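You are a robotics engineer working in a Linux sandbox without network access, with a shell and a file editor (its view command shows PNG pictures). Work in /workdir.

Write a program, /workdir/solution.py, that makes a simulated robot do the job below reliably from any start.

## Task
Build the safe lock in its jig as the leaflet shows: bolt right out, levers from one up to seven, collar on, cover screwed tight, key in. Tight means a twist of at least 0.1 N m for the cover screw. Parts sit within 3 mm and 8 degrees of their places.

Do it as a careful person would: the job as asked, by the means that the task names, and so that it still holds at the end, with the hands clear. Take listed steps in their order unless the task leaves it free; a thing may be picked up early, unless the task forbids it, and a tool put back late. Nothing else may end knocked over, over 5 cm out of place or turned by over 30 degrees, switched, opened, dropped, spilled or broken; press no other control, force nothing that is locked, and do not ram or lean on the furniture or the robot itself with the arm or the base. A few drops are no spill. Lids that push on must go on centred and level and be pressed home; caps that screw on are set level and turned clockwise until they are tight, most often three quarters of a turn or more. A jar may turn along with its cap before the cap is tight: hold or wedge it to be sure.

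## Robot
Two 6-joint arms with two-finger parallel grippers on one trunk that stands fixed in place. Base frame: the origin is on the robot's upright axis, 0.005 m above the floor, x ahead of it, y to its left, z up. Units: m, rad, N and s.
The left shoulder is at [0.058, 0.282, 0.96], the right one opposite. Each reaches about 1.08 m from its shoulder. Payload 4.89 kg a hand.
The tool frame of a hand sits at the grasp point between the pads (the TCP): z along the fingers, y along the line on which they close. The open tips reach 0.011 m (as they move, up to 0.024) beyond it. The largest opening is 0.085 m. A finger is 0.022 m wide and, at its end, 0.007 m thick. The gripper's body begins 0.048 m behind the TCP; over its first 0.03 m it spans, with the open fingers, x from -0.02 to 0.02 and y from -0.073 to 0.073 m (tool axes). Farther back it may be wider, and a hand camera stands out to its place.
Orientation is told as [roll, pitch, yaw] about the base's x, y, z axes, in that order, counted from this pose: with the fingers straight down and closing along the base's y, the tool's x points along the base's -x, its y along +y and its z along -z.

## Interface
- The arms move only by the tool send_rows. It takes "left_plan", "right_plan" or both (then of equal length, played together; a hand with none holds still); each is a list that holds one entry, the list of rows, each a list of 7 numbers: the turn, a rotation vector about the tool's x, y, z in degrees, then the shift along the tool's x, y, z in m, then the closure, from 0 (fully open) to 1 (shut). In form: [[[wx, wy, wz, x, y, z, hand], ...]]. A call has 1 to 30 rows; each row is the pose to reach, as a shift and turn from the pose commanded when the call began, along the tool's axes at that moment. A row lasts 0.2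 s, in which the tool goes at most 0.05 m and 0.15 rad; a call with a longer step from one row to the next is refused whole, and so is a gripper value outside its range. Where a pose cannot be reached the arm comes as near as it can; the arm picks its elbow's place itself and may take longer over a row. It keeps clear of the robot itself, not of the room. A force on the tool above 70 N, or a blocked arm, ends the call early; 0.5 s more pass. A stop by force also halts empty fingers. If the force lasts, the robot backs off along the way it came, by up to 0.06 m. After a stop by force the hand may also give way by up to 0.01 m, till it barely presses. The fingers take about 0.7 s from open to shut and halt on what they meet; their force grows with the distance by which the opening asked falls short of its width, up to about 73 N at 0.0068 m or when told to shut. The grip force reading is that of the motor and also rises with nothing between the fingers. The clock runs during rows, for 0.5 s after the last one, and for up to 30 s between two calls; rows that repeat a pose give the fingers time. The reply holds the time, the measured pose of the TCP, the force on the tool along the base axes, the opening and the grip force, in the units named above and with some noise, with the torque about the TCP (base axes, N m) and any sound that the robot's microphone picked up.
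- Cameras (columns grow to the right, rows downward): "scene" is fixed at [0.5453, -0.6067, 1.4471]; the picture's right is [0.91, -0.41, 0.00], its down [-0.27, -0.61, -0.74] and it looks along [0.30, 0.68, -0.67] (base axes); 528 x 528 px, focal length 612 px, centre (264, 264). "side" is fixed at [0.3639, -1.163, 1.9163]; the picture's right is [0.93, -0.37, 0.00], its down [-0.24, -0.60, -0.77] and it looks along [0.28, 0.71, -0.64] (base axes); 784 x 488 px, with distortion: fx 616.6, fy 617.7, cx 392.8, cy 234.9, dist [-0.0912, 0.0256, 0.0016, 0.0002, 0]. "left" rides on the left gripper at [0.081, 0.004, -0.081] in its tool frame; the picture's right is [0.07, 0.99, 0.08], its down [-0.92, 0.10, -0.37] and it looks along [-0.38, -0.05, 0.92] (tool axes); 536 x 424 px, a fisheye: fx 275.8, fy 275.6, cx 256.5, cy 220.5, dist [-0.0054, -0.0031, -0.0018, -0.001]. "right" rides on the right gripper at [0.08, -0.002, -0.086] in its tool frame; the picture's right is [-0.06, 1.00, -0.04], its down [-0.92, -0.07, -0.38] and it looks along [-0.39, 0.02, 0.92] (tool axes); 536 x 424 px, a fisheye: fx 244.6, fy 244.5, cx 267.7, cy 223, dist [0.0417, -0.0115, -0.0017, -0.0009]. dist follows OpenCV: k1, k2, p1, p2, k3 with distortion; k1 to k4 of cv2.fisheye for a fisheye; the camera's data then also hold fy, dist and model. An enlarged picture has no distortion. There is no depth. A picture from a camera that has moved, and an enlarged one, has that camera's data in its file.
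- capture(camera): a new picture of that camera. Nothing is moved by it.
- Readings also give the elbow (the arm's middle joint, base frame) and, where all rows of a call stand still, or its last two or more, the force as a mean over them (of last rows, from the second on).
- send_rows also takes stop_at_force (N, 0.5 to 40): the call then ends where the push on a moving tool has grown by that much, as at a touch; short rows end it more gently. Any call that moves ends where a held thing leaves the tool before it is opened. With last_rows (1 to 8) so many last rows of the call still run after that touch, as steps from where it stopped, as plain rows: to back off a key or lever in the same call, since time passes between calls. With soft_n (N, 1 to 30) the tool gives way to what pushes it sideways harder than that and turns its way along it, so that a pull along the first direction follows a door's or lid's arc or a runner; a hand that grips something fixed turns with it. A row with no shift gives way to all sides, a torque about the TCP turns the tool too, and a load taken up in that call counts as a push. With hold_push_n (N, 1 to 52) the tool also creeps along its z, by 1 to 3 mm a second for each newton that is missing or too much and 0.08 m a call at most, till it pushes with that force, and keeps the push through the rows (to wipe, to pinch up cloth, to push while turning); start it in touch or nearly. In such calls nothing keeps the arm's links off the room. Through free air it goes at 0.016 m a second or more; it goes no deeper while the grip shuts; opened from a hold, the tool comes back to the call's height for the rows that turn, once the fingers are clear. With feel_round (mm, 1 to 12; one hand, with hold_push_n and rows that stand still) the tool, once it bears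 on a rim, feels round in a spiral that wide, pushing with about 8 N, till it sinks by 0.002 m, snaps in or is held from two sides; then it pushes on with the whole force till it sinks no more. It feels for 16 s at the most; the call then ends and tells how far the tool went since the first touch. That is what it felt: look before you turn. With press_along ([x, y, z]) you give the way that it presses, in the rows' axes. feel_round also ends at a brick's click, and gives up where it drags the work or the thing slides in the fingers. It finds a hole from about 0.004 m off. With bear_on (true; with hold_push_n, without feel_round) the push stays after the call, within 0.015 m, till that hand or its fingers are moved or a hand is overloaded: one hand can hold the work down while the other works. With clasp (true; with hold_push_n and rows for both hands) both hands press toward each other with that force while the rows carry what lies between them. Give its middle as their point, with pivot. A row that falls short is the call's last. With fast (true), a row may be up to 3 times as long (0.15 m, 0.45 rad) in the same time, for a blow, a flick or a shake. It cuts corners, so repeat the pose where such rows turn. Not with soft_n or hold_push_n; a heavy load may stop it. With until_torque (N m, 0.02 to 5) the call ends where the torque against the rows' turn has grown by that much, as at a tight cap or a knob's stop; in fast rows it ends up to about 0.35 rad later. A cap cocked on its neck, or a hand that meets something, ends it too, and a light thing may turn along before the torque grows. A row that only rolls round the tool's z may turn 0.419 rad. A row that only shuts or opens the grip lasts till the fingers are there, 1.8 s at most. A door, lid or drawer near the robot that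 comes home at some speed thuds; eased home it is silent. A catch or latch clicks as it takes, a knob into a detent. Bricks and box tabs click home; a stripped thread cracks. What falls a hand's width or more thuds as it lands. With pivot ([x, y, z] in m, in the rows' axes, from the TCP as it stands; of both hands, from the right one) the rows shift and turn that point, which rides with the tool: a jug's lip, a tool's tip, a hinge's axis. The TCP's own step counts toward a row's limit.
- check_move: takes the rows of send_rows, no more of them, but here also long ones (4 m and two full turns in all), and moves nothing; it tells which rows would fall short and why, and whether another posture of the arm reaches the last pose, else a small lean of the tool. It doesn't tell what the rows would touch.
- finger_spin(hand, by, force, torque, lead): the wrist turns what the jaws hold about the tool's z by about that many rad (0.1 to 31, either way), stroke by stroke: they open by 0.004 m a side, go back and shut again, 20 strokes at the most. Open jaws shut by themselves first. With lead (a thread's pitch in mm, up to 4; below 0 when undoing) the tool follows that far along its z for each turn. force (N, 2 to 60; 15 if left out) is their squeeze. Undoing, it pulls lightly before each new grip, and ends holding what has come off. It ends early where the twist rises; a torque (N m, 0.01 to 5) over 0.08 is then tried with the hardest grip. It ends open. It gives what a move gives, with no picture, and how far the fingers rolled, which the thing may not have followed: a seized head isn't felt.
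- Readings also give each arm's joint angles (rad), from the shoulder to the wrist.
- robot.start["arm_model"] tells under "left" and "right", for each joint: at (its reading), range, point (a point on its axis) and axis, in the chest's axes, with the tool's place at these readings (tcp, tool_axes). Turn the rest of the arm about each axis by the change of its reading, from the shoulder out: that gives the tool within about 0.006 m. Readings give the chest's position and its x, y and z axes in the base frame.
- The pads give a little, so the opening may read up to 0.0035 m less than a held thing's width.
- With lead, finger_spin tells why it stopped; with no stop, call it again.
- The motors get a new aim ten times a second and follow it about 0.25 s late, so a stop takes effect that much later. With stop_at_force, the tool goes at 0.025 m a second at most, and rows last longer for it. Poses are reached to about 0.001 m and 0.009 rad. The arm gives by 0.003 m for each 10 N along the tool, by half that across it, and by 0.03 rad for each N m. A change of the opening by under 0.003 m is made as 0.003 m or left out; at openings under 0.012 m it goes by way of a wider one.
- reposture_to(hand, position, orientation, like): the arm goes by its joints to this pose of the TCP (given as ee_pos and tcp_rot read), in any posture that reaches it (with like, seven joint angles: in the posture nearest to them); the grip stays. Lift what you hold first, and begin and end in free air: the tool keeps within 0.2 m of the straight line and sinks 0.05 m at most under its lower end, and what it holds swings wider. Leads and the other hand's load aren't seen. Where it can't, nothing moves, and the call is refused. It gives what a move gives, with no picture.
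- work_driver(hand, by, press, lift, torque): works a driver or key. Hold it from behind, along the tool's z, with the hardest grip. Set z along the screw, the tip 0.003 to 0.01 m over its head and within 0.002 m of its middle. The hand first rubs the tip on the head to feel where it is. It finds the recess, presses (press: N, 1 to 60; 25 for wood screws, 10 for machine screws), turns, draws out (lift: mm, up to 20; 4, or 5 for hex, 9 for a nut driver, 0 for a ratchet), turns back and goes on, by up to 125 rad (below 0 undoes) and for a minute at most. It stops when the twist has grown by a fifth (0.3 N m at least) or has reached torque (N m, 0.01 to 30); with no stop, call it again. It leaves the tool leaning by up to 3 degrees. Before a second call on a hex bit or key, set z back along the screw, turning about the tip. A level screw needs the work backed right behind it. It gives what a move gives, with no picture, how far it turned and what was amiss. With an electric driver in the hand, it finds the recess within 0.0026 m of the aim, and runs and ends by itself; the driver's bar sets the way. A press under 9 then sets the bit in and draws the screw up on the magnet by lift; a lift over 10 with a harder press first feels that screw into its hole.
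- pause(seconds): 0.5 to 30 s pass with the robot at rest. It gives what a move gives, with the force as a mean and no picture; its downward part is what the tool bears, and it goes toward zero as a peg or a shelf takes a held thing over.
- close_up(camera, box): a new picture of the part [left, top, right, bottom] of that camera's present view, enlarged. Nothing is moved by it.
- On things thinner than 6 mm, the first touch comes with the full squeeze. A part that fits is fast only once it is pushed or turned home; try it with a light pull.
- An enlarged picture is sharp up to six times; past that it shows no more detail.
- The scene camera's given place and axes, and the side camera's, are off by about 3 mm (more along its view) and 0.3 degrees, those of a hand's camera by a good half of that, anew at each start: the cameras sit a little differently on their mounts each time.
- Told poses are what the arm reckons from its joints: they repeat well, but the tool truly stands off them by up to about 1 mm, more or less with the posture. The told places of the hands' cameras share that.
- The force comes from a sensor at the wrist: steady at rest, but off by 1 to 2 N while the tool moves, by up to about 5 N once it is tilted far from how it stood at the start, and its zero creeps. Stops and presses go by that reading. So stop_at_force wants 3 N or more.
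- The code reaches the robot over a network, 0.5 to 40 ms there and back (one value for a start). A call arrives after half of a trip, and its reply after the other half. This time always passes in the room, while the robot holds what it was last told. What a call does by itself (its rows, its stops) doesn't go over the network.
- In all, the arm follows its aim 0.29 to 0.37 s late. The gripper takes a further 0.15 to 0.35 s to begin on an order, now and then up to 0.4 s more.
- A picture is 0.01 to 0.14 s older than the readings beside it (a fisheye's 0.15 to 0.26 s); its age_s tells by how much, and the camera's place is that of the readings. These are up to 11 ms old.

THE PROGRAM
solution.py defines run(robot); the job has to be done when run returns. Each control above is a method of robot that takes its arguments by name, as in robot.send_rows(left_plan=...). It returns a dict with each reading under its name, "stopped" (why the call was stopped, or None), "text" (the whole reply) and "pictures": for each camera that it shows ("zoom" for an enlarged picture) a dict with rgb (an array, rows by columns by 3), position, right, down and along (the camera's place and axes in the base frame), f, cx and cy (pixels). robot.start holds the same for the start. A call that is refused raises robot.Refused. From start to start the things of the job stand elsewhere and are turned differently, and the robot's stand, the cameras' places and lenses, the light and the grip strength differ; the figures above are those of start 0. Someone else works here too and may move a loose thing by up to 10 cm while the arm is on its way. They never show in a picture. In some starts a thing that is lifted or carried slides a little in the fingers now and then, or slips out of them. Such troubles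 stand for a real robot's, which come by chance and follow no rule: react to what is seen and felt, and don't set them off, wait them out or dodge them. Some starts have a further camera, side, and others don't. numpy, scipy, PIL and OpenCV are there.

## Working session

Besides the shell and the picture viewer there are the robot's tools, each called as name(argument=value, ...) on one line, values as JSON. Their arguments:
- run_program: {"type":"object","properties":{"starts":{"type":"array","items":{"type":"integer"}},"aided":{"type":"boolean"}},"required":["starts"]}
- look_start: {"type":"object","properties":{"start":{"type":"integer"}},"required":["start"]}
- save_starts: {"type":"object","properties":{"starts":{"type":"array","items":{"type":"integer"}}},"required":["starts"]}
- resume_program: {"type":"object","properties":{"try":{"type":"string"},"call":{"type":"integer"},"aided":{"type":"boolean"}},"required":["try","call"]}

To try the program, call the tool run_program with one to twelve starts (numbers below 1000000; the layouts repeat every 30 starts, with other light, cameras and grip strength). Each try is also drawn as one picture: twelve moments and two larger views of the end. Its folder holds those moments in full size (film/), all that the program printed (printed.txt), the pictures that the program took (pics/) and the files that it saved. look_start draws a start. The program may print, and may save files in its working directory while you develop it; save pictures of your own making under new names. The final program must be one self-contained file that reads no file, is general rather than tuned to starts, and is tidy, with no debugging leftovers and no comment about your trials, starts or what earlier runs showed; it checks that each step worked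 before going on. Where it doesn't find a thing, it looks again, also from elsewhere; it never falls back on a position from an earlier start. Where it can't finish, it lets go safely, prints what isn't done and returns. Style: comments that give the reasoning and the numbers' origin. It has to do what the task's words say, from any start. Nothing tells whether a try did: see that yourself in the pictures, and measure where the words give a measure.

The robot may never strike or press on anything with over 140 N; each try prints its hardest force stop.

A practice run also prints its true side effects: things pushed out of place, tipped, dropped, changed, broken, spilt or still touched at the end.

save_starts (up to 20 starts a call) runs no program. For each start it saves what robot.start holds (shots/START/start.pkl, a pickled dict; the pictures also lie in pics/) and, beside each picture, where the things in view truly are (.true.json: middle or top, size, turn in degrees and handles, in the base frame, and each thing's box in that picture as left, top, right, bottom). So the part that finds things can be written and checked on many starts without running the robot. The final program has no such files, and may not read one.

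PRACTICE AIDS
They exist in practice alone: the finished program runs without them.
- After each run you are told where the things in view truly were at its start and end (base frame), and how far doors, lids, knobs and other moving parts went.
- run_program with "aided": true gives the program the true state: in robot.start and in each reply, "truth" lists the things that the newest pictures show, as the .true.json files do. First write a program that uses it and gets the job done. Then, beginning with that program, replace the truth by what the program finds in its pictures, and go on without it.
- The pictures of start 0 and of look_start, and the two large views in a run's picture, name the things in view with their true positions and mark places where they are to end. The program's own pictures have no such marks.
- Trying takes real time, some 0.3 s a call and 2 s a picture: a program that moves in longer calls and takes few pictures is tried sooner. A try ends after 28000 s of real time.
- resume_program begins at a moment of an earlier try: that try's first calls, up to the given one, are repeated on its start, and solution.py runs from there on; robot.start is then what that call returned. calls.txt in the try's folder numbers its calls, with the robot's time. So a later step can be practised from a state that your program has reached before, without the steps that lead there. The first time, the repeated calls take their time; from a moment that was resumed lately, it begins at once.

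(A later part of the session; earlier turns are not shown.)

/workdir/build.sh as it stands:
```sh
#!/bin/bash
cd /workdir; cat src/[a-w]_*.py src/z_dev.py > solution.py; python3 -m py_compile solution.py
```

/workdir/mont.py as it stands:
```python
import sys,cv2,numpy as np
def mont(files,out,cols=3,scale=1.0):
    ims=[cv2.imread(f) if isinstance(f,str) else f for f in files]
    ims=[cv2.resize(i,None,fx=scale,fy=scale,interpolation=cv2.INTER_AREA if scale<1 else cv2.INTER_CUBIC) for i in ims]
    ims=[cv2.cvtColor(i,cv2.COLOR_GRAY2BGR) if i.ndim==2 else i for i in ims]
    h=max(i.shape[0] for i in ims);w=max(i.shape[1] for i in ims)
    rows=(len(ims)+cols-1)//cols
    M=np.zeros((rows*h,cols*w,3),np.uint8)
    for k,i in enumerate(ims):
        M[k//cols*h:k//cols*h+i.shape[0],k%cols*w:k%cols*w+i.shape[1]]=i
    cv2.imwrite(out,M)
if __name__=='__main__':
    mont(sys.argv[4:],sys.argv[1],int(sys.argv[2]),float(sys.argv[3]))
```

resume_program(try="042_start137", call=526)

```text
start 137: the program ran to its end; ended at 1070 s after 7 calls; force stops 0; side effects: lever driver is still touched; picture: runs/043_start137/film.png
truly, at the start (base frame, m): red marked lever middle [0.736, 0.164, 0.75], turned 94.0 degrees; white marked lever middle [0.844, 0.244, 0.75], turned -90.0 degrees; green marked lever middle [0.845, 0.14, 0.75], turned -95.0 degrees; yellow marked lever middle [0.738, 0.246, 0.75], turned -88.0 degrees; blue marked lever middle [0.901, 0.238, 0.75], turned -90.0 degrees; orange marked lever middle [0.79, 0.237, 0.75], turned -93.0 degrees; black marked lever middle [0.794, 0.158, 0.75], turned 84.0 degrees; lever collar middle [0.903, 0.144, 0.751], turned -90.0 degrees; lock bolt middle [0.674, -0.325, 0.743], turned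 62.0 degrees; lock cover middle [0.824, -0.285, 0.738], turned 22.0 degrees; safe key middle [0.928, -0.221, 0.782], turned -90.0 degrees; cover screw middle [0.925, -0.266, 0.76], turned -90.0 degrees; cover screw middle [0.925, -0.311, 0.76], turned -90.0 degrees; stubby screwdriver middle [0.899, -0.419, 0.747], turned -20.0 degrees
truly, at the end (base frame, m): lock bolt middle [0.858, -0.068, 0.759], turned -90.0 degrees; lock cover middle [0.849, -0.051, 0.78], turned -90.0 degrees; safe key middle [0.928, -0.221, 0.782], turned -90.0 degrees; cover screw middle [0.819, -0.001, 0.771], turned 84.0 degrees; cover screw middle [0.88, -0.101, 0.771], turned 109.0 degrees; stubby screwdriver middle [0.901, -0.421, 0.761], turned -22.0 degrees; leaflet middle [1.106, -0.039, 0.858], turned -84.0 degrees
6
right_grip_force: 52.7
right_joint angles: [-0.084, 1.082, 0.0, 1.604, 3.704, 1.794, -2.967]
right_elbow: [0.4351, -0.445, 1.1589]
chest position: [0.0, -0.0002, 0.9601]
chest axes: [[1.0, 0.0, 0.0], [0.0, 1.0, 0.0], [0.0, 0.0, 1.0]]
hardest press of base, trunk or arm so far: 73 N
stops so far: 1
```

```bash
cd /workdir && ./build.sh; ls runs/043*/pics | grep png; python3 - <<'E'
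from mont import mont
import cv2,glob
F=sorted(glob.glob('/workdir/runs/043*/pics/*.png'))[-3:]
mont([cv2.resize(cv2.imread(f),None,fx=1,fy=1) for f in F],'/workdir/v/a.png',3)
E
```

```text
583_scene.png
584_zoom.png
585_side.png
586_zoom.png
589_left.png
```

View /workdir/v/a.png

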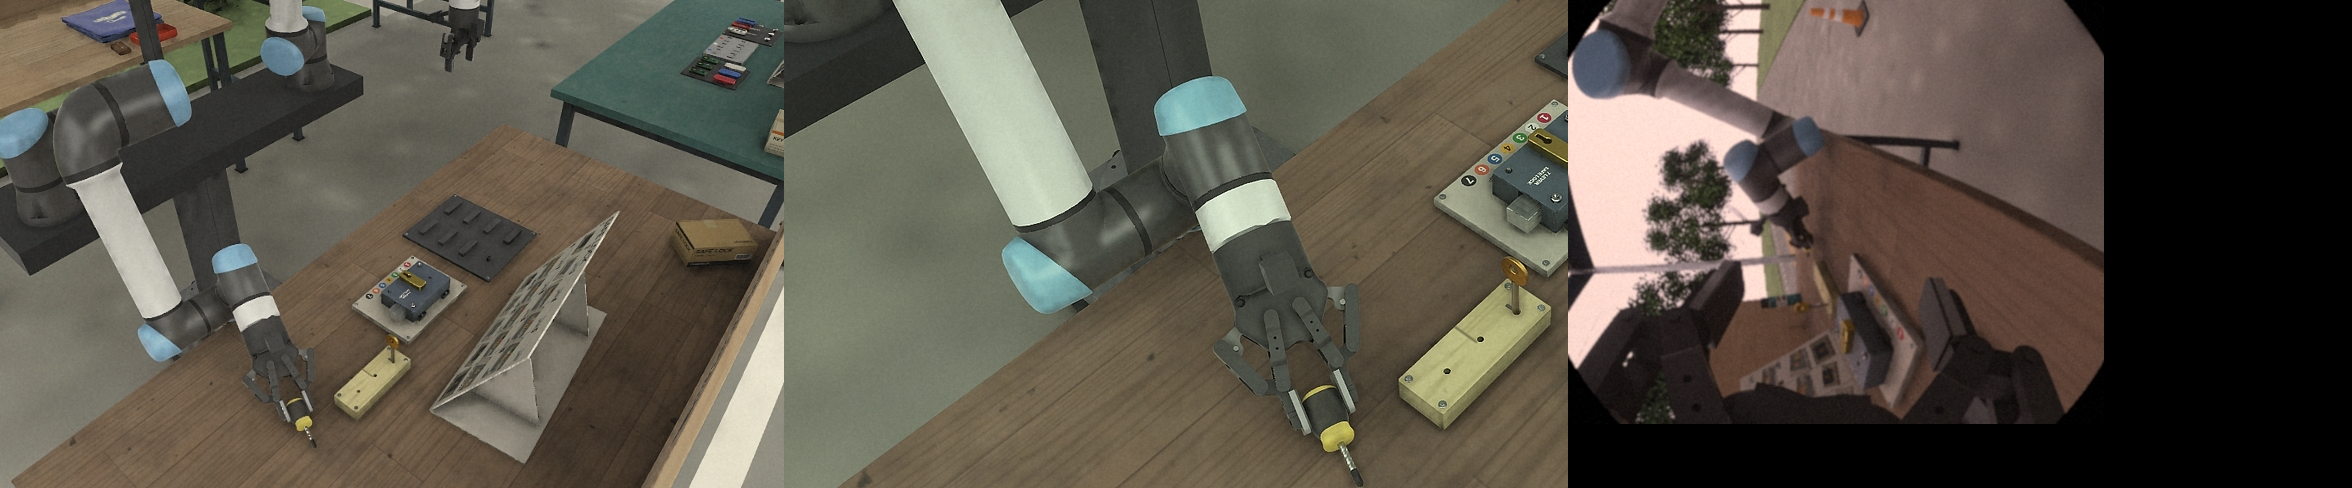

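```bash
cd /workdir && wc -l src/*.py && cat src/e_arm.py && cat src/g_job.py
```

```text
    91 src/a_geom.py
   126 src/b_model.py
   161 src/c_parts.py
   177 src/d_view.py
   196 src/e_arm.py
   146 src/f_find.py
   335 src/g_job.py
   243 src/h_finder.py
   535 src/i_fitter.py
    70 src/k_screws.py
    44 src/m_run.py
    34 src/x1.py
    22 src/x2.py
     8 src/x3.py
    46 src/x_base.py
    43 src/x_drop.py
    28 src/x_drv.py
    28 src/x_drv2.py
    33 src/x_drv3.py
    27 src/x_flat.py
    92 src/z_dev.py
  2485 total
# ---------------------------------------------------------------- the arms

DOWN = np.diag([-1.0, 1.0, -1.0, 1.0])  # the tool's axes at roll = pitch = yaw = 0
WIDEST = 0.085


def tip_depth(opening):
    """How far the fingertips lie beyond the TCP: they swing on 57 mm links, from 11 to 24 mm."""
    return np.sqrt(0.057 ** 2 - (opening / 2 - 0.0065) ** 2) - 0.0331


def bottom_of(tool, opening):
    """The height of the hand's lowest point."""
    return apply(tool, hand_shape(round(opening, 3)).points)[:, 2].min()


def tool_pose(place, yaw=0.0, lean=(0.0, 0.0)):
    """Fingers down, turned by yaw, then leant about the base's x and y."""
    return shift(*place) @ turn(*lean) @ turn(z=yaw) @ DOWN


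def lean_of(pose):
    axis = np.array([pose[1, 2], -pose[0, 2]])
    return axis * np.arccos(np.clip(-pose[2, 2], -1, 1)) / max(norm(axis), 1e-9)


class Arm:
    """One arm with its gripper and camera. Poses are those of the TCP in the base frame."""

    def __init__(self, robot, side):
        self.robot = robot
        self.side = side
        self.mount_error = np.eye(4)
        self.read(robot.start)
        self.aim = self.pose
        self.opening = self.width
        self.load = None  # the thing in the fingers
        self.case = None  # the case's pose as this arm reckons it
        self.lens = robot.start["pictures"][side]
        self.mount = inv(self.pose) @ View(self.lens).told

        model = robot.start["arm_model"][side]
        joints, pitch_axis = np.array(model["point"]), np.array(model["axis"][1])
        self.shoulder = joints[0] + robot.start["chest position"]
        self.span = sum(norm(np.cross(joints[b] - joints[a], pitch_axis)) for a, b in ((1, 3), (3, 4)))
        self.sideways = (joints[6] - joints[0]) @ pitch_axis
        self.wrist_link = norm(np.cross(joints[6] - joints[5], model["axis"][6]))
        self.hand_length = abs((model["tcp"] - joints[5]) @ model["axis"][6])
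        self.roll_limit = model["range"][6][1]

    def read(self, reply):
        self.reply = reply
        self.pose = shift(*reply[self.side + "_ee_pos"])
        self.pose[:3, :3] = Rotation.from_euler("xyz", reply[self.side + "_tcp_rot"]).as_matrix()
        self.pose = self.pose @ DOWN
        self.width = reply[self.side + "_gripper_width"]
        self.force = np.array(reply.get(self.side + "_mean force", reply[self.side + "_contact_force"]))
        self.torque = np.array(reply[self.side + "_torque"])

    def posture(self, pose):
        """For a pose: the reach left over (m), the last joint's roll, and the arm's heading."""
        wrist = place_of(pose) - self.hand_length * pose[:3, 2] - self.shoulder
        heading = np.arctan2(wrist[1], wrist[0]) - np.arcsin(np.clip(self.sideways / norm(wrist[:2]), -1, 1))
        pitch_axis = np.array([-np.sin(heading), np.cos(heading), 0])
        link = np.cross(pose[:3, 2], pitch_axis)
        link /= norm(link)
        spare = self.span - norm(np.cross(wrist - self.wrist_link * link, pitch_axis))
        return spare, np.arctan2(-pose[:3, 1] @ link, -pose[:3, 0] @ link), heading

    def reaches(self, pose, spare=0.008):
        """True if the elbow stays a little bent and the last joint off its stop."""
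        left, roll, _ = self.posture(pose)
        return left > spare and abs(roll) < self.roll_limit - 5 * spare

    def unwound_yaw(self, pose):
        """The pose's yaw, counted as the last joint has to go, which cannot pass its stop."""
        _, roll, heading = self.posture(pose)
        yaw = yaw_of(turn(*-lean_of(pose)) @ pose @ DOWN)
        return roll + heading + wrap(yaw - roll - heading)

    def line(self, start, end, step=0.04, angle=0.135):
        """Poses on the straight way, no farther apart than a row may go."""
        a, b = (np.r_[place_of(p), self.unwound_yaw(p), lean_of(p)] for p in (start, end))
        swing = abs(b[3] - a[3]) + norm(b[4:] - a[4:])
        count = max(1, int(np.ceil(max(norm(b[:3] - a[:3]) / step, swing / angle))))
        return [tool_pose(v[:3], v[3], v[4:]) for v in np.linspace(a, b, count + 1)[1:]]

    def follow(self, poses, rest=0, **options):
        """Send poses as rows, the last one `rest` more times. Returns why it stopped early, or None."""
        poses = list(poses) + [poses[-1]] * rest
        closure = float(np.clip(1 - self.opening / WIDEST, 0, 1))
        start = self.aim
        for first in range(0, len(poses), 30):
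            batch = poses[first:first + 30]
            steps = [inv(self.aim) @ pose for pose in batch]
            rows = [[*(rotvec_of(s) / DEG).tolist(), *place_of(s).tolist(), closure] for s in steps]
            self.read(self.robot.send_rows(**{self.side + "_plan": [rows]}, **options))
            stopped = self.reply["stopped"]
            if stopped:
                self.resume_from(self.aim, batch)
            else:
                self.aim = batch[-1]
            if self.load and ("left the tool" in (stopped or "") or self.is_empty()):
                raise Slipped
            if stopped:
                return stopped
        self.trim_aim(*apart(start, self.aim))
        return None

    def is_empty(self):
        """Empty fingers come within a millimetre of the opening asked."""
        return self.width < self.opening + 1.5 * MM

    def resume_from(self, start, poses):
        """After a stop the robot's aim lies on the rows' way, as far along as the tool got, or at the tool."""
        if "measured one" in self.reply["stopped"]:
            self.aim = self.pose
            return
        way = [start] + [p for a, b in zip((start, *poses), poses) for p in self.line(a, b, 0.1 * MM, 0.005)]
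        self.aim = min(way, key=lambda p: norm(((p - self.pose) * (0.1, 0.1, 0.1, 1))))
        self.trim_aim(0, 0)

    def trim_aim(self, travelled, turned):
        """Rows count from the robot's aim, which it does not tell, so it is tracked here.

        The tool lands up to half a millimetre off its aim, at random, and ignores very small
        steps. So the tracked aim only leans toward the measured pose, and only after real moves.
        """
        distance, angle = apart(self.aim, self.pose)
        if norm(self.force) > 6 or norm(self.torque) > 0.4:
            return  # the arm is giving way to a load
        if distance > 3 * MM or angle > 0.025:
            self.aim = self.pose
            return
        error = inv(self.aim) @ self.pose
        self.aim = self.aim @ nudge(np.r_[0.3 * (travelled > 0.035) * place_of(error),
                                          0.25 * (turned > 0.03) * rotvec_of(error)])

    def move(self, *poses, step=0.04, rest=0, **options):
        path = [p for start, end in zip((self.aim, *poses), poses) for p in self.line(start, end, step)]
        return self.follow(path, rest, **options)

    def arc(self, start, spot, angle, sink=0.0):
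        """Rows from a pose, clockwise about the vertical through a spot, sinking on the way."""
        return [shift(*spot) @ shift(z=-sink * t) @ turn(z=-angle * t) @ shift(*-spot) @ start
                for t in np.linspace(0, 1, int(abs(angle) / 0.135) + 2)]

    def align(self, pose, points, tolerance=0.45 * MM):
        """Go to a nearby pose so exactly that the given points of the tool frame are within tolerance."""
        wanted = apply(pose, points)
        for sign in (1, -1, 1.5, -1.5):
            miss = apply(self.pose, points) - wanted
            if norm(miss[:, :2], axis=1).max() < tolerance and abs(miss[:, 2]).max() < 2 * MM:
                return
            # A small detour makes the arm take up a correction that it would otherwise ignore.
            self.move(raised(pose, 2 * MM) @ nudge(sign * np.array([MM, MM, 0, 0, 0, 0.025])), pose, step=0.01, rest=1)

    def feel(self, pose, force=4.0, step=1.2 * MM):
        """Go slowly, and stop at a touch: short rows keep the push small until the stop takes effect."""
        return self.move(pose, step=step, stop_at_force=force)

    def touch_down(self, pose):
        """Feel down toward a pose, and end bearing lightly on what is met. True if something was."""
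        free = self.force[2]
        if not self.feel(pose):
            return False
        for _ in range(4):  # the stop has backed the hand off by a millimetre or two
            self.move(raised(self.aim, -0.9 * MM), rest=2)
            dbg('    touch z %.2f F %.1f' % (self.pose[2, 3] / MM, self.force[2] - free))
            if self.force[2] - free > 2.0:
                break
        return True

    def grip(self, opening):
        self.opening = opening
        return self.follow([self.aim], rest=2)

    def camera_at(self, pose):
        view = View(self.lens)
        view.pose = pose @ self.mount @ self.mount_error
        return view

    def look(self, points=None):
        """A picture from the hand; enlarged on the given points, if any."""
        if points is None:
            picture = self.robot.capture(camera=self.side)["pictures"][self.side]
        else:
            camera = self.camera_at(self.pose)
            pixels = np.clip(camera.pixels(points), 30, camera.size - 30)
            middle = (pixels.min(axis=0) + pixels.max(axis=0)) / 2
            half = np.maximum(pixels.max(axis=0) - middle, 28)  # a smaller box shows no more detail
            box = [int(v) for v in (*(middle - half), *(middle + half))]
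            picture = self.robot.close_up(camera=self.side, box=box)["pictures"]["zoom"]
        return View(picture, self.mount_error, [(hand_shape(self.width, 1.0), self.pose)])


# ---------------------------------------------------------------- things and grips

class Thing:
    """Something on the bench. For a part of the lock, in mm at scale 1:

    seat: its place in the case's frame; mouth: the height there at which it begins to go in;
    fits: the points of its own frame that have to meet their counterparts.
    """

    def __init__(self, name, shape, seat=(0, 0, 0), mouth=0.0, fits=((0, 0, 0),)):
        self.name = name
        self.kind = name.split()[0]
        self.shape = shape
        self.seat = shift(*np.multiply(seat, shape.unit))
        self.entry = (mouth - seat[2]) * shape.unit
        self.fits = np.multiply(fits, shape.unit)
        self.round = self.kind in ("collar", "screw")
        self.flat = self.kind in ("collar", "lever")
        self.proud = 5.5 * MM * (self.kind == "screw")  # a screw stands this high until it is turned
        self.belly = None
        self.pose = None  # where it was last seen
        self.known = False  # whether it is believed to be there still
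        self.astray = False  # whether it may lie anyhow and anywhere, as after a fall
        self.home = None  # where it was first taken from
        self.in_hand = None  # its pose in the tool frame while it is held
        self.width = None  # between the pads, while it is held
        self.seated = False
        self.tight = False

    def middle(self, pose=None):
        return apply(self.pose if pose is None else pose, self.shape.points.mean(axis=0))

    def heights(self, pose=None):
        return apply(self.pose if pose is None else pose, self.shape.points)[:, 2]

    def surround(self, margin):
        """Points that enclose it with a margin, to aim a close-up at."""
        points = apply(self.pose, self.shape.points[::5])
        return np.concatenate([points + margin * axis for axis in np.r_[np.eye(3), -np.eye(3)]])


class Grip:
    """A way to take a part: the tool's pose in the part's frame, and the width between the pads.

    The pads close on `point`, and their lowest corner lies at that point's height; from there the hand
    may probe down for the surface that the part lies on. With twist or offset it comes down a little
    askew or aside, and the closing fingers move the part. The z of `axes` is the part's way up as it lies.
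    A pinch serves only to move the part.
    """

    def __init__(self, point, yaw, width, gap, pitch=0.0, roll=0.0, twist=0.0, offset=0.0, cost=0.0,
                 probe=0.0, axes=np.eye(4), pinch=False):
        self.point, self.yaw, self.width, self.pitch, self.roll = point, yaw, width, pitch, roll
        self.twist, self.offset, self.probe, self.axes, self.pinch = twist, offset, probe, axes, pinch
        self.opening = round(np.clip(width + 2 * (gap + abs(offset) + 0.011 * abs(twist)), 0.0125, WIDEST), 3)
        self.cost = cost + 3 * abs(pitch) + 20 * abs(roll) + 12 * abs(twist) + 0.25 * abs(offset) / MM
        if probe and width > 0.02 and not pitch:  # square pads ride up over a thin edge; a corner bites
            self.cost += 2

    def tool(self):
        corner = 0.007 * abs(np.sin(self.pitch)) + 0.004 * (1 - np.cos(self.pitch)) + 0.02 * abs(np.sin(self.roll))
        return (shift(*self.point) @ self.axes @ tool_pose((0, 0, corner), self.yaw) @ turn(y=self.pitch)
                @ turn(x=self.roll) @ shift(z=-tip_depth(self.width)))

    @property
    def stretch(self):
        """How much farther the fingers reach out as they close."""
        return tip_depth(self.width) - tip_depth(self.opening)

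    def approach(self, pose):
        askew = shift(*self.point) @ turn(z=self.twist) @ shift(*-self.point)
        return pose @ askew @ self.tool @ shift(y=self.offset)


def grips_for(part):
    """The ways to take a part that leave room for the fingers when it is put in."""
    unit = part.shape.unit
    pitches = np.array([0, 8, -8, 16, -16, 24, -24, 30, -30]) * DEG  # leaning extends the arm's reach
    twists = np.array([0, 5, -5, 10, -10]) * DEG  # for yaws at which the last joint meets its stop
    if part.kind == "bolt":  # by the end of its head, which stays outside the case; the camera sees the slot
        return [Grip(np.array([96 * unit + 0.012, 0, 3 * MM]), 0.0, 26.9 * unit, gap * MM, pitch, 0, twist, cost=-gap / 4)
                for pitch in pitches for twist in twists for gap in (5, 2.5)]
    if part.kind == "cover":  # by the escutcheon, over the centre of mass
        return [Grip(np.array([0, 0, COVER * unit + 1.5 * MM]), yaw, 21 * unit, 5 * MM, pitch, 0, twist, cost=cost)
                for pitch in pitches for twist in twists for yaw, cost in ((90 * DEG, 0), (-90 * DEG, 4))]
    if part.kind == "key":  # by the faces of its bow; the camera sees the bit
        return [Grip(np.array([0, 0, 63.5 * unit]), yaw, 3.8 * unit, 6 * MM, pitch, 0, twist, cost=cost)
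                for pitch in pitches for twist in twists for yaw, cost in ((90 * DEG, 0), (-90 * DEG, 4))]
    if part.kind == "driver":  # from as far behind as the bench allows, with the camera on top to see the tip
        return [Grip(apply(turn(z=roll), (-depth * MM, 0, 69 * unit)), np.pi, 33.5 * unit, gap * MM, pitch,
                     cost=8 * (1 - pitch) + 6 * abs(roll) - (depth + gap) / 4, axes=turn(z=roll) @ turn(y=90 * DEG))
                for pitch, roll in itertools.product(np.array([60, 52, 44]) * DEG, np.arange(-18, 19, 3) * DEG)
                for depth in (11, 8) for gap in (5, 3)]
    attitudes = list(itertools.product(np.arange(0, 360, 15) * DEG, pitches))
    if part.kind == "screw":  # by the rim of its head
        return [Grip(np.array([0, 0, (SCREW - HEAD - 2) * unit]), yaw, 10.2 * unit, 3.5 * MM, pitch) for yaw, pitch in attitudes]
    if part.kind == "collar":  # by its rim; on a flat surface, leaning pads reach that only near their lower corner
        return [Grip(apply(turn(z=yaw), (-2 * shallow * np.sign(pitch), 0, low)) * unit, yaw, 15.4 * unit, 3.5 * MM, pitch,
                     cost=shallow, probe=shallow * MM) for yaw, pitch in attitudes for low, shallow in ((-2.5, 0), (1.2, 3))]
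    grips = []  # a lever: by its edges, across the belly or beside the pivot hole
    for x, cost in ((30, 0), (37, 0.3), (44, 0.8), (6, 0.8), (0, 1.3)):
        belly = part.belly if x > 20 else 0
        for (low, shallow), gap, offset, pitch, roll in itertools.product(
                ((-3, 0), (1.2, 4)), (3, 1.6), (0, 2, -2, 4, -4), pitches, np.array([0, 5, -5, 10, -10]) * DEG):
            point = np.array([x * unit, -belly / 2 * unit, low * MM - 0.02 * abs(roll) * (1 + bool(shallow))])
            grips.append(Grip(point, np.pi, (2 * LEVER_SIDE + belly) * unit, gap * MM, pitch, roll, 0, offset * MM,
                              cost + 1.5 * shallow + (3 - gap) / 2, shallow * MM))
    return grips


def pinches_for(part):
    """Further ways to lift a part as it lies. The other hand then takes it over, or it is laid down elsewhere."""
    unit = part.shape.unit
    up = part.pose[2, :3]
    x, y, z = np.eye(3)
    level = np.cross(up + 0.01 * x, z)  # across a round shank
    if part.kind == "lever":  # each site is a point, the line on which the pads close, and the width
        sites = [((0, 0, 1.2), y, 2 * LEVER_SIDE), ((61, 0, 1.2), y, 2 * LEVER_SIDE),
                 ((37, -part.belly / 2, 1.2), y, 2 * LEVER_SIDE + part.belly), ((24.9, 0, 1.2), x, 69.3)]
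        sites += [((along, 0, 1.2) + 7.5 * direction(up * (1, 1, 0)), z, LEVER) for along in (0, 25, 50)]
    else:
        sites = {"bolt": [((78, 0, 9.35), y, 26.9), ((78, 0, 9.35), z, 18.7), ((30, 0, 1.2), y, 27)],
                 "cover": [((0, -0.5, 1.2), y, 80.6)],
                 "collar": [((0, 0, 2.1), z, COLLAR)],
                 "screw": [((0, 0, 5 - 7 * norm(level)), level, 5.2), ((0, 0, 15), level, 10.3),
                           ((0, 0, 20), level, 10.3), ((0, 0, 8.7), z, SCREW)],
                 "driver": [((0, 0, 72) - 6 * up, level, 33.5)],
                 "key": [((0, 0, 40), level, 6.75), ((0, 0, 33), level, 6.75), ((0, -4, 11), y, 14.8),
                         ((0, 0, 76), y, 28)]}[part.kind]
    return [Grip(np.multiply(point, unit), yaw, width * unit, gap * MM, pitch * DEG, offset=offset * MM,
                 cost=9 - gap / 2, probe=4 * MM, axes=axes_of(line, up), pinch=True)
            for point, line, width in sites if abs(direction(line) @ up) < 0.8
            for yaw, pitch, gap, offset in itertools.product((0, np.pi), (0, 8, -8, 16, -16, 24, -24), (3, 1.6), (0, 3, -3))]


# ---------------------------------------------------------------- the job

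WORK_SPOT = np.array([0.83, -0.03, 0.74])  # only where to look first: ahead, at the height of a workbench
KEY_HEIGHT = 0.11  # over the bench, with a margin. The upright key is by far the tallest thing
SEEN = 0.5  # the least support of a fit that counts as having seen the thing


class Bench:
    """What is known of the bench, and moving and looking around over it."""

    def __init__(self, robot):
        self.robot = robot
        self.left, self.right = Arm(robot, "left"), Arm(robot, "right")
        self.arm = None  # the arm at work; the other one waits aside
        self.scale = 1.0
        self.jig = Thing("jig", jig_shape(1.0))
        self.things = [self.jig]
        self.parts = []  # those of the lock, in the order in which they go in
        self.legend = {}
        self.overviews = []
        self.laid_out = []  # the (shape, pose) pairs of the loose things as they were first seen
        self.pile = None  # the levers that ride on the bolt while it is out of the case again

    @property
    def unit(self):
        return self.scale * MM

    @property
    def top(self):
        """The height of the bench."""
        return self.jig.pose[2, 3] + BENCH_Z * self.unit if self.jig.known else WORK_SPOT[2]

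    def others(self, part=None):
        return [t for t in self.things if t.known and t is not part and t.in_hand is None]

    def hiders(self, part, pose=None):
        """Whatever may be in front of a part, drawn a little low so that what it lies on hides none of it."""
        return [(t.shape, raised(t.pose, -1.5 * MM)) for t in self.things if t.known and t is not part
                and t.kind != "tray" and norm(t.middle() - part.middle(pose)) < 0.12]

    # -- moving

    def other(self, arm):
        return self.left if arm is self.right else self.right

    def use(self, arm):
        """Let this arm work, with the other one out of its way."""
        if arm is self.arm:
            return
        self.park(self.other(arm))
        self.arm = arm
        if arm.case is not None:
            self.jig.pose = arm.case
        elif self.jig.known:
            self.calibrate(measure_scale=False)

    def park(self, arm):
        self.travel(tool_pose((0.55, np.sign(arm.shoulder[1]) * 0.5, self.top + 0.25)), arm, rest=0)

    def travel(self, goal, arm=None, rest=2):
        """Up, across and down again, just over whatever stands near the way."""
        arm = arm or self.arm
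        outline, radius = hand_shape(0.02).points, 0.09
        if arm.load:
            carried = apply(arm.load.in_hand, arm.load.shape.points)
            outline, radius = np.r_[outline, carried], max(radius, norm(carried[:, :2], axis=1).max() + 0.025)
        level = self.top + (POST_TOP - BENCH_Z) * self.unit
        way = np.linspace(place_of(arm.aim), place_of(goal), 40)
        if any(thing.kind == "key" and not thing.known for thing in self.things):
            level = self.top + KEY_HEIGHT
        for thing in self.others():
            if norm((way - thing.middle())[:, :2], axis=1).min() < radius + 0.02:
                level = max(level, thing.heights().max() + 0.012 * (thing.kind == "key"))

        def lack(pose):
            return max(0, level + 0.012 - apply(pose, outline)[:, 2].min())

        ends = [raised(pose, lack(pose)) for pose in (arm.aim, goal)]
        dip = max(lack(pose) for pose in arm.line(*ends))
        distance, angle = apart(arm.aim, goal)
        ends = [raised(pose, dip) for pose in ends if distance > 0.012 or angle > 0.15]
        stopped = arm.move(*ends, goal, step=0.03 if arm.load else 0.045, rest=rest)
        if stopped and "left the tool" in stopped:  # something had clung to the open fingers
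            self.travel(goal, arm, rest)
        elif stopped:
            raise Trouble("the arm met something on its way")

    def in_range(self, arm, pose, spare=0.008):
        """True if the arm reaches a pose, and the hand stays in front of the leaflet, 0.16 m behind the case."""
        ends = [place_of(pose), place_of(pose @ arm.mount)]
        return arm.reaches(pose, spare) and not (self.jig.known and apply(inv(self.jig.pose), ends)[:, 1].max() > 0.13)

    def reachable(self, pose):
        """The pose, drawn toward the shoulder as far as the arm needs."""
        toward = direction((self.arm.shoulder - place_of(pose)) * (1, 1, 0))
        poses = (shift(*distance * toward) @ pose for distance in np.arange(0, 0.4, 0.005))
        return next((nearer for nearer in poses if self.in_range(self.arm, nearer, 0.012)), pose)

    def overlook(self, spot, half, yaw=0.0, slant=0.2, enlarge=True):
        """A picture of a square of the bench, looking toward yaw, from where the fingers hide none of it."""
        arm, height = self.arm, max(1.8 * half, 0.2)
        camera = apply(shift(*spot[:2], self.top) @ turn(z=yaw), (-slant * height, 0, height))
        toward = direction((arm.shoulder - camera) * (1, 1, 0))
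        for k in range(12):  # out of reach: stand back and lean
            pose = tool_pose(camera + 0.008 * k * toward, yaw, 2 * DEG * k * np.array([-toward[1], toward[0]]))
            pose = pose @ shift(*-place_of(arm.mount))
            pose = raised(pose, max(0, self.top + KEY_HEIGHT - bottom_of(pose, WIDEST)))
            if self.in_range(arm, pose, 0.012):
                break
        self.travel(self.reachable(pose), rest=0)
        arm.grip(WIDEST)
        corners = np.c_[spot[:2] + circle(0, 0, 2.2 * half), np.full(32, self.top)]
        return arm.look(corners if enlarge else None)

    # -- the jig, and with it the cameras' mounts, the kit's scale and the bench's height

    def find_jig(self):
        ahead, around = np.arange(-111, -68, 3) * DEG, np.arange(0, 360, 3) * DEG
        for step, yaws in (((0, 0), ahead), ((-0.05, -0.15), ahead), ((0, 0.15), around), ((-0.15, 0), around)):
            spot = WORK_SPOT[:2] + step
            view = self.overlook(spot - (0.05, 0), 0.18, enlarge=False)
            # In one picture a larger jig looks like a nearer one, so heights stand in for sizes.
            found = [search(self.jig.shape, shift(z=WORK_SPOT[2] + dz), view, spot, 0.24, yaws, 1, 1.6 * MM)[0]
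                     for dz in np.arange(0.012, 0.07, 0.007)]
            guesses = [pose for _, pose in sorted(found, key=lambda f: -f[0])[:3]]
            pose, support = best_fit(self.jig.shape, guesses, view, spread_of(5, 8, 0.2, 3), reach=4 * MM)
            if support > SEEN:
                self.jig.pose, self.jig.known = pose, True
                return view
        raise Trouble("the jig was not found")

    def size_up_jig(self, first_view):
        """A second picture from much nearer tells size from distance."""
        eye = place_of(first_view.pose)
        view = self.overlook(self.jig.middle(), 0.125)
        fits = []
        for scale in np.arange(0.93, 1.08, 0.01):
            guess = shift(*(scale - 1) * (place_of(self.jig.pose) - eye)) @ self.jig.pose
            pose, support = refine(jig_shape(scale), guess, view, spread_of(3, 4, 0.3, 1), 4 * MM)
            fits.append((support - 20 * apart(pose, guess)[0], scale, pose))
        _, self.scale, self.jig.pose = max(fits, key=lambda fit: fit[0])
        self.jig.shape = jig_shape(self.scale)

    def calibrate(self, measure_scale):
        """Find how the camera truly sits on this hand: the jig must look the same from all sides,
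        and lie at the height at which the fingertips feel it."""
        arm, jig = self.arm, self.jig
        views, seen = [], []

        def look_from(pose):
            self.travel(self.reachable(pose))
            view = arm.look(jig.surround(0.004))
            guesses = [shift(*step) @ jig.pose for step in 3 * MM * np.r_[[(0, 0, 0)], np.eye(3), -np.eye(3)]]
            found, support = best_fit(jig.shape, guesses, view, spread_of(3, 3, 0.4, 0.5), 0.8,
                                      reach=4 * MM, hiders=self.hiders(jig))
            if support > SEEN:
                views.append(view)
                seen.append(found)

        arm.opening = WIDEST
        side = np.sign(arm.shoulder[1])
        for place, yaw in (((0.0, 0.03 * side, 0.19), 0), ((-0.02, 0.02 * side, 0.085), 90 * side),
                           ((-0.02, 0, 0.085), -90 * side), ((-0.02, 0.05 * side, 0.06), 0)):
            look_from(tool_pose(place_of(jig.pose) + place, yaw * DEG))
        if len(views) < 3:
            raise Trouble("the jig could not be seen clearly")

        arm.opening = 0.013
        spot = apply(jig.pose, np.array([-60 * side, -68, PLATE_Z]) * self.unit)
        touch = self.reachable(raised(tool_pose(spot, yaw_of(jig.pose) + 90 * DEG), tip_depth(arm.opening)))
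        self.travel(raised(touch, 0.009))
        if not arm.touch_down(raised(touch, -0.01)):
            raise Trouble("the jig was not felt where it was seen")
        rim = arm.pose[2, 3] - tip_depth(arm.width) - PLATE_Z * self.unit
        arm.move(raised(arm.aim, 0.05))

        # Unknowns: the mount's error (6), the case's x, y and yaw, and the scale's error.
        level = shift(*jig.pose[:2, 3], rim) @ turn(z=yaw_of(jig.pose))
        spread = np.array([2 * MM] * 3 + [0.004] * 3 + [0.01, 0.01, 0.05, 0.02 if measure_scale else 1e-5])
        corners = np.c_[oblong(-60, 60, -70, 40), np.zeros(4)] * self.unit

        def case_of(x):
            return level @ shift(x[6], x[7]) @ turn(z=x[8])

        def misfit(unknowns):
            x = unknowns * spread
            misses = [apply(view.told @ nudge(x), (1 + x[9]) * apply(inv(view.pose) @ found, corners))
                      - apply(case_of(x), (1 + x[9]) * corners) for view, found in zip(views, seen)]
            return np.r_[np.ravel(misses) / (0.4 * MM), unknowns]

        x = least_squares(misfit, np.zeros(10), loss="soft_l1").x * spread
        arm.mount_error, arm.case = nudge(x), case_of(x)
        self.legend[arm] = [Mark(views[-1], seen[-1] @ shift(*np.array([*dot, PLATE_Z]) * self.unit), 8.6 * self.unit)
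                            for dot in DOTS]
        if measure_scale:
            self.scale *= 1 + x[9]
            jig.shape = jig_shape(self.scale)
        jig.pose = arm.case
```

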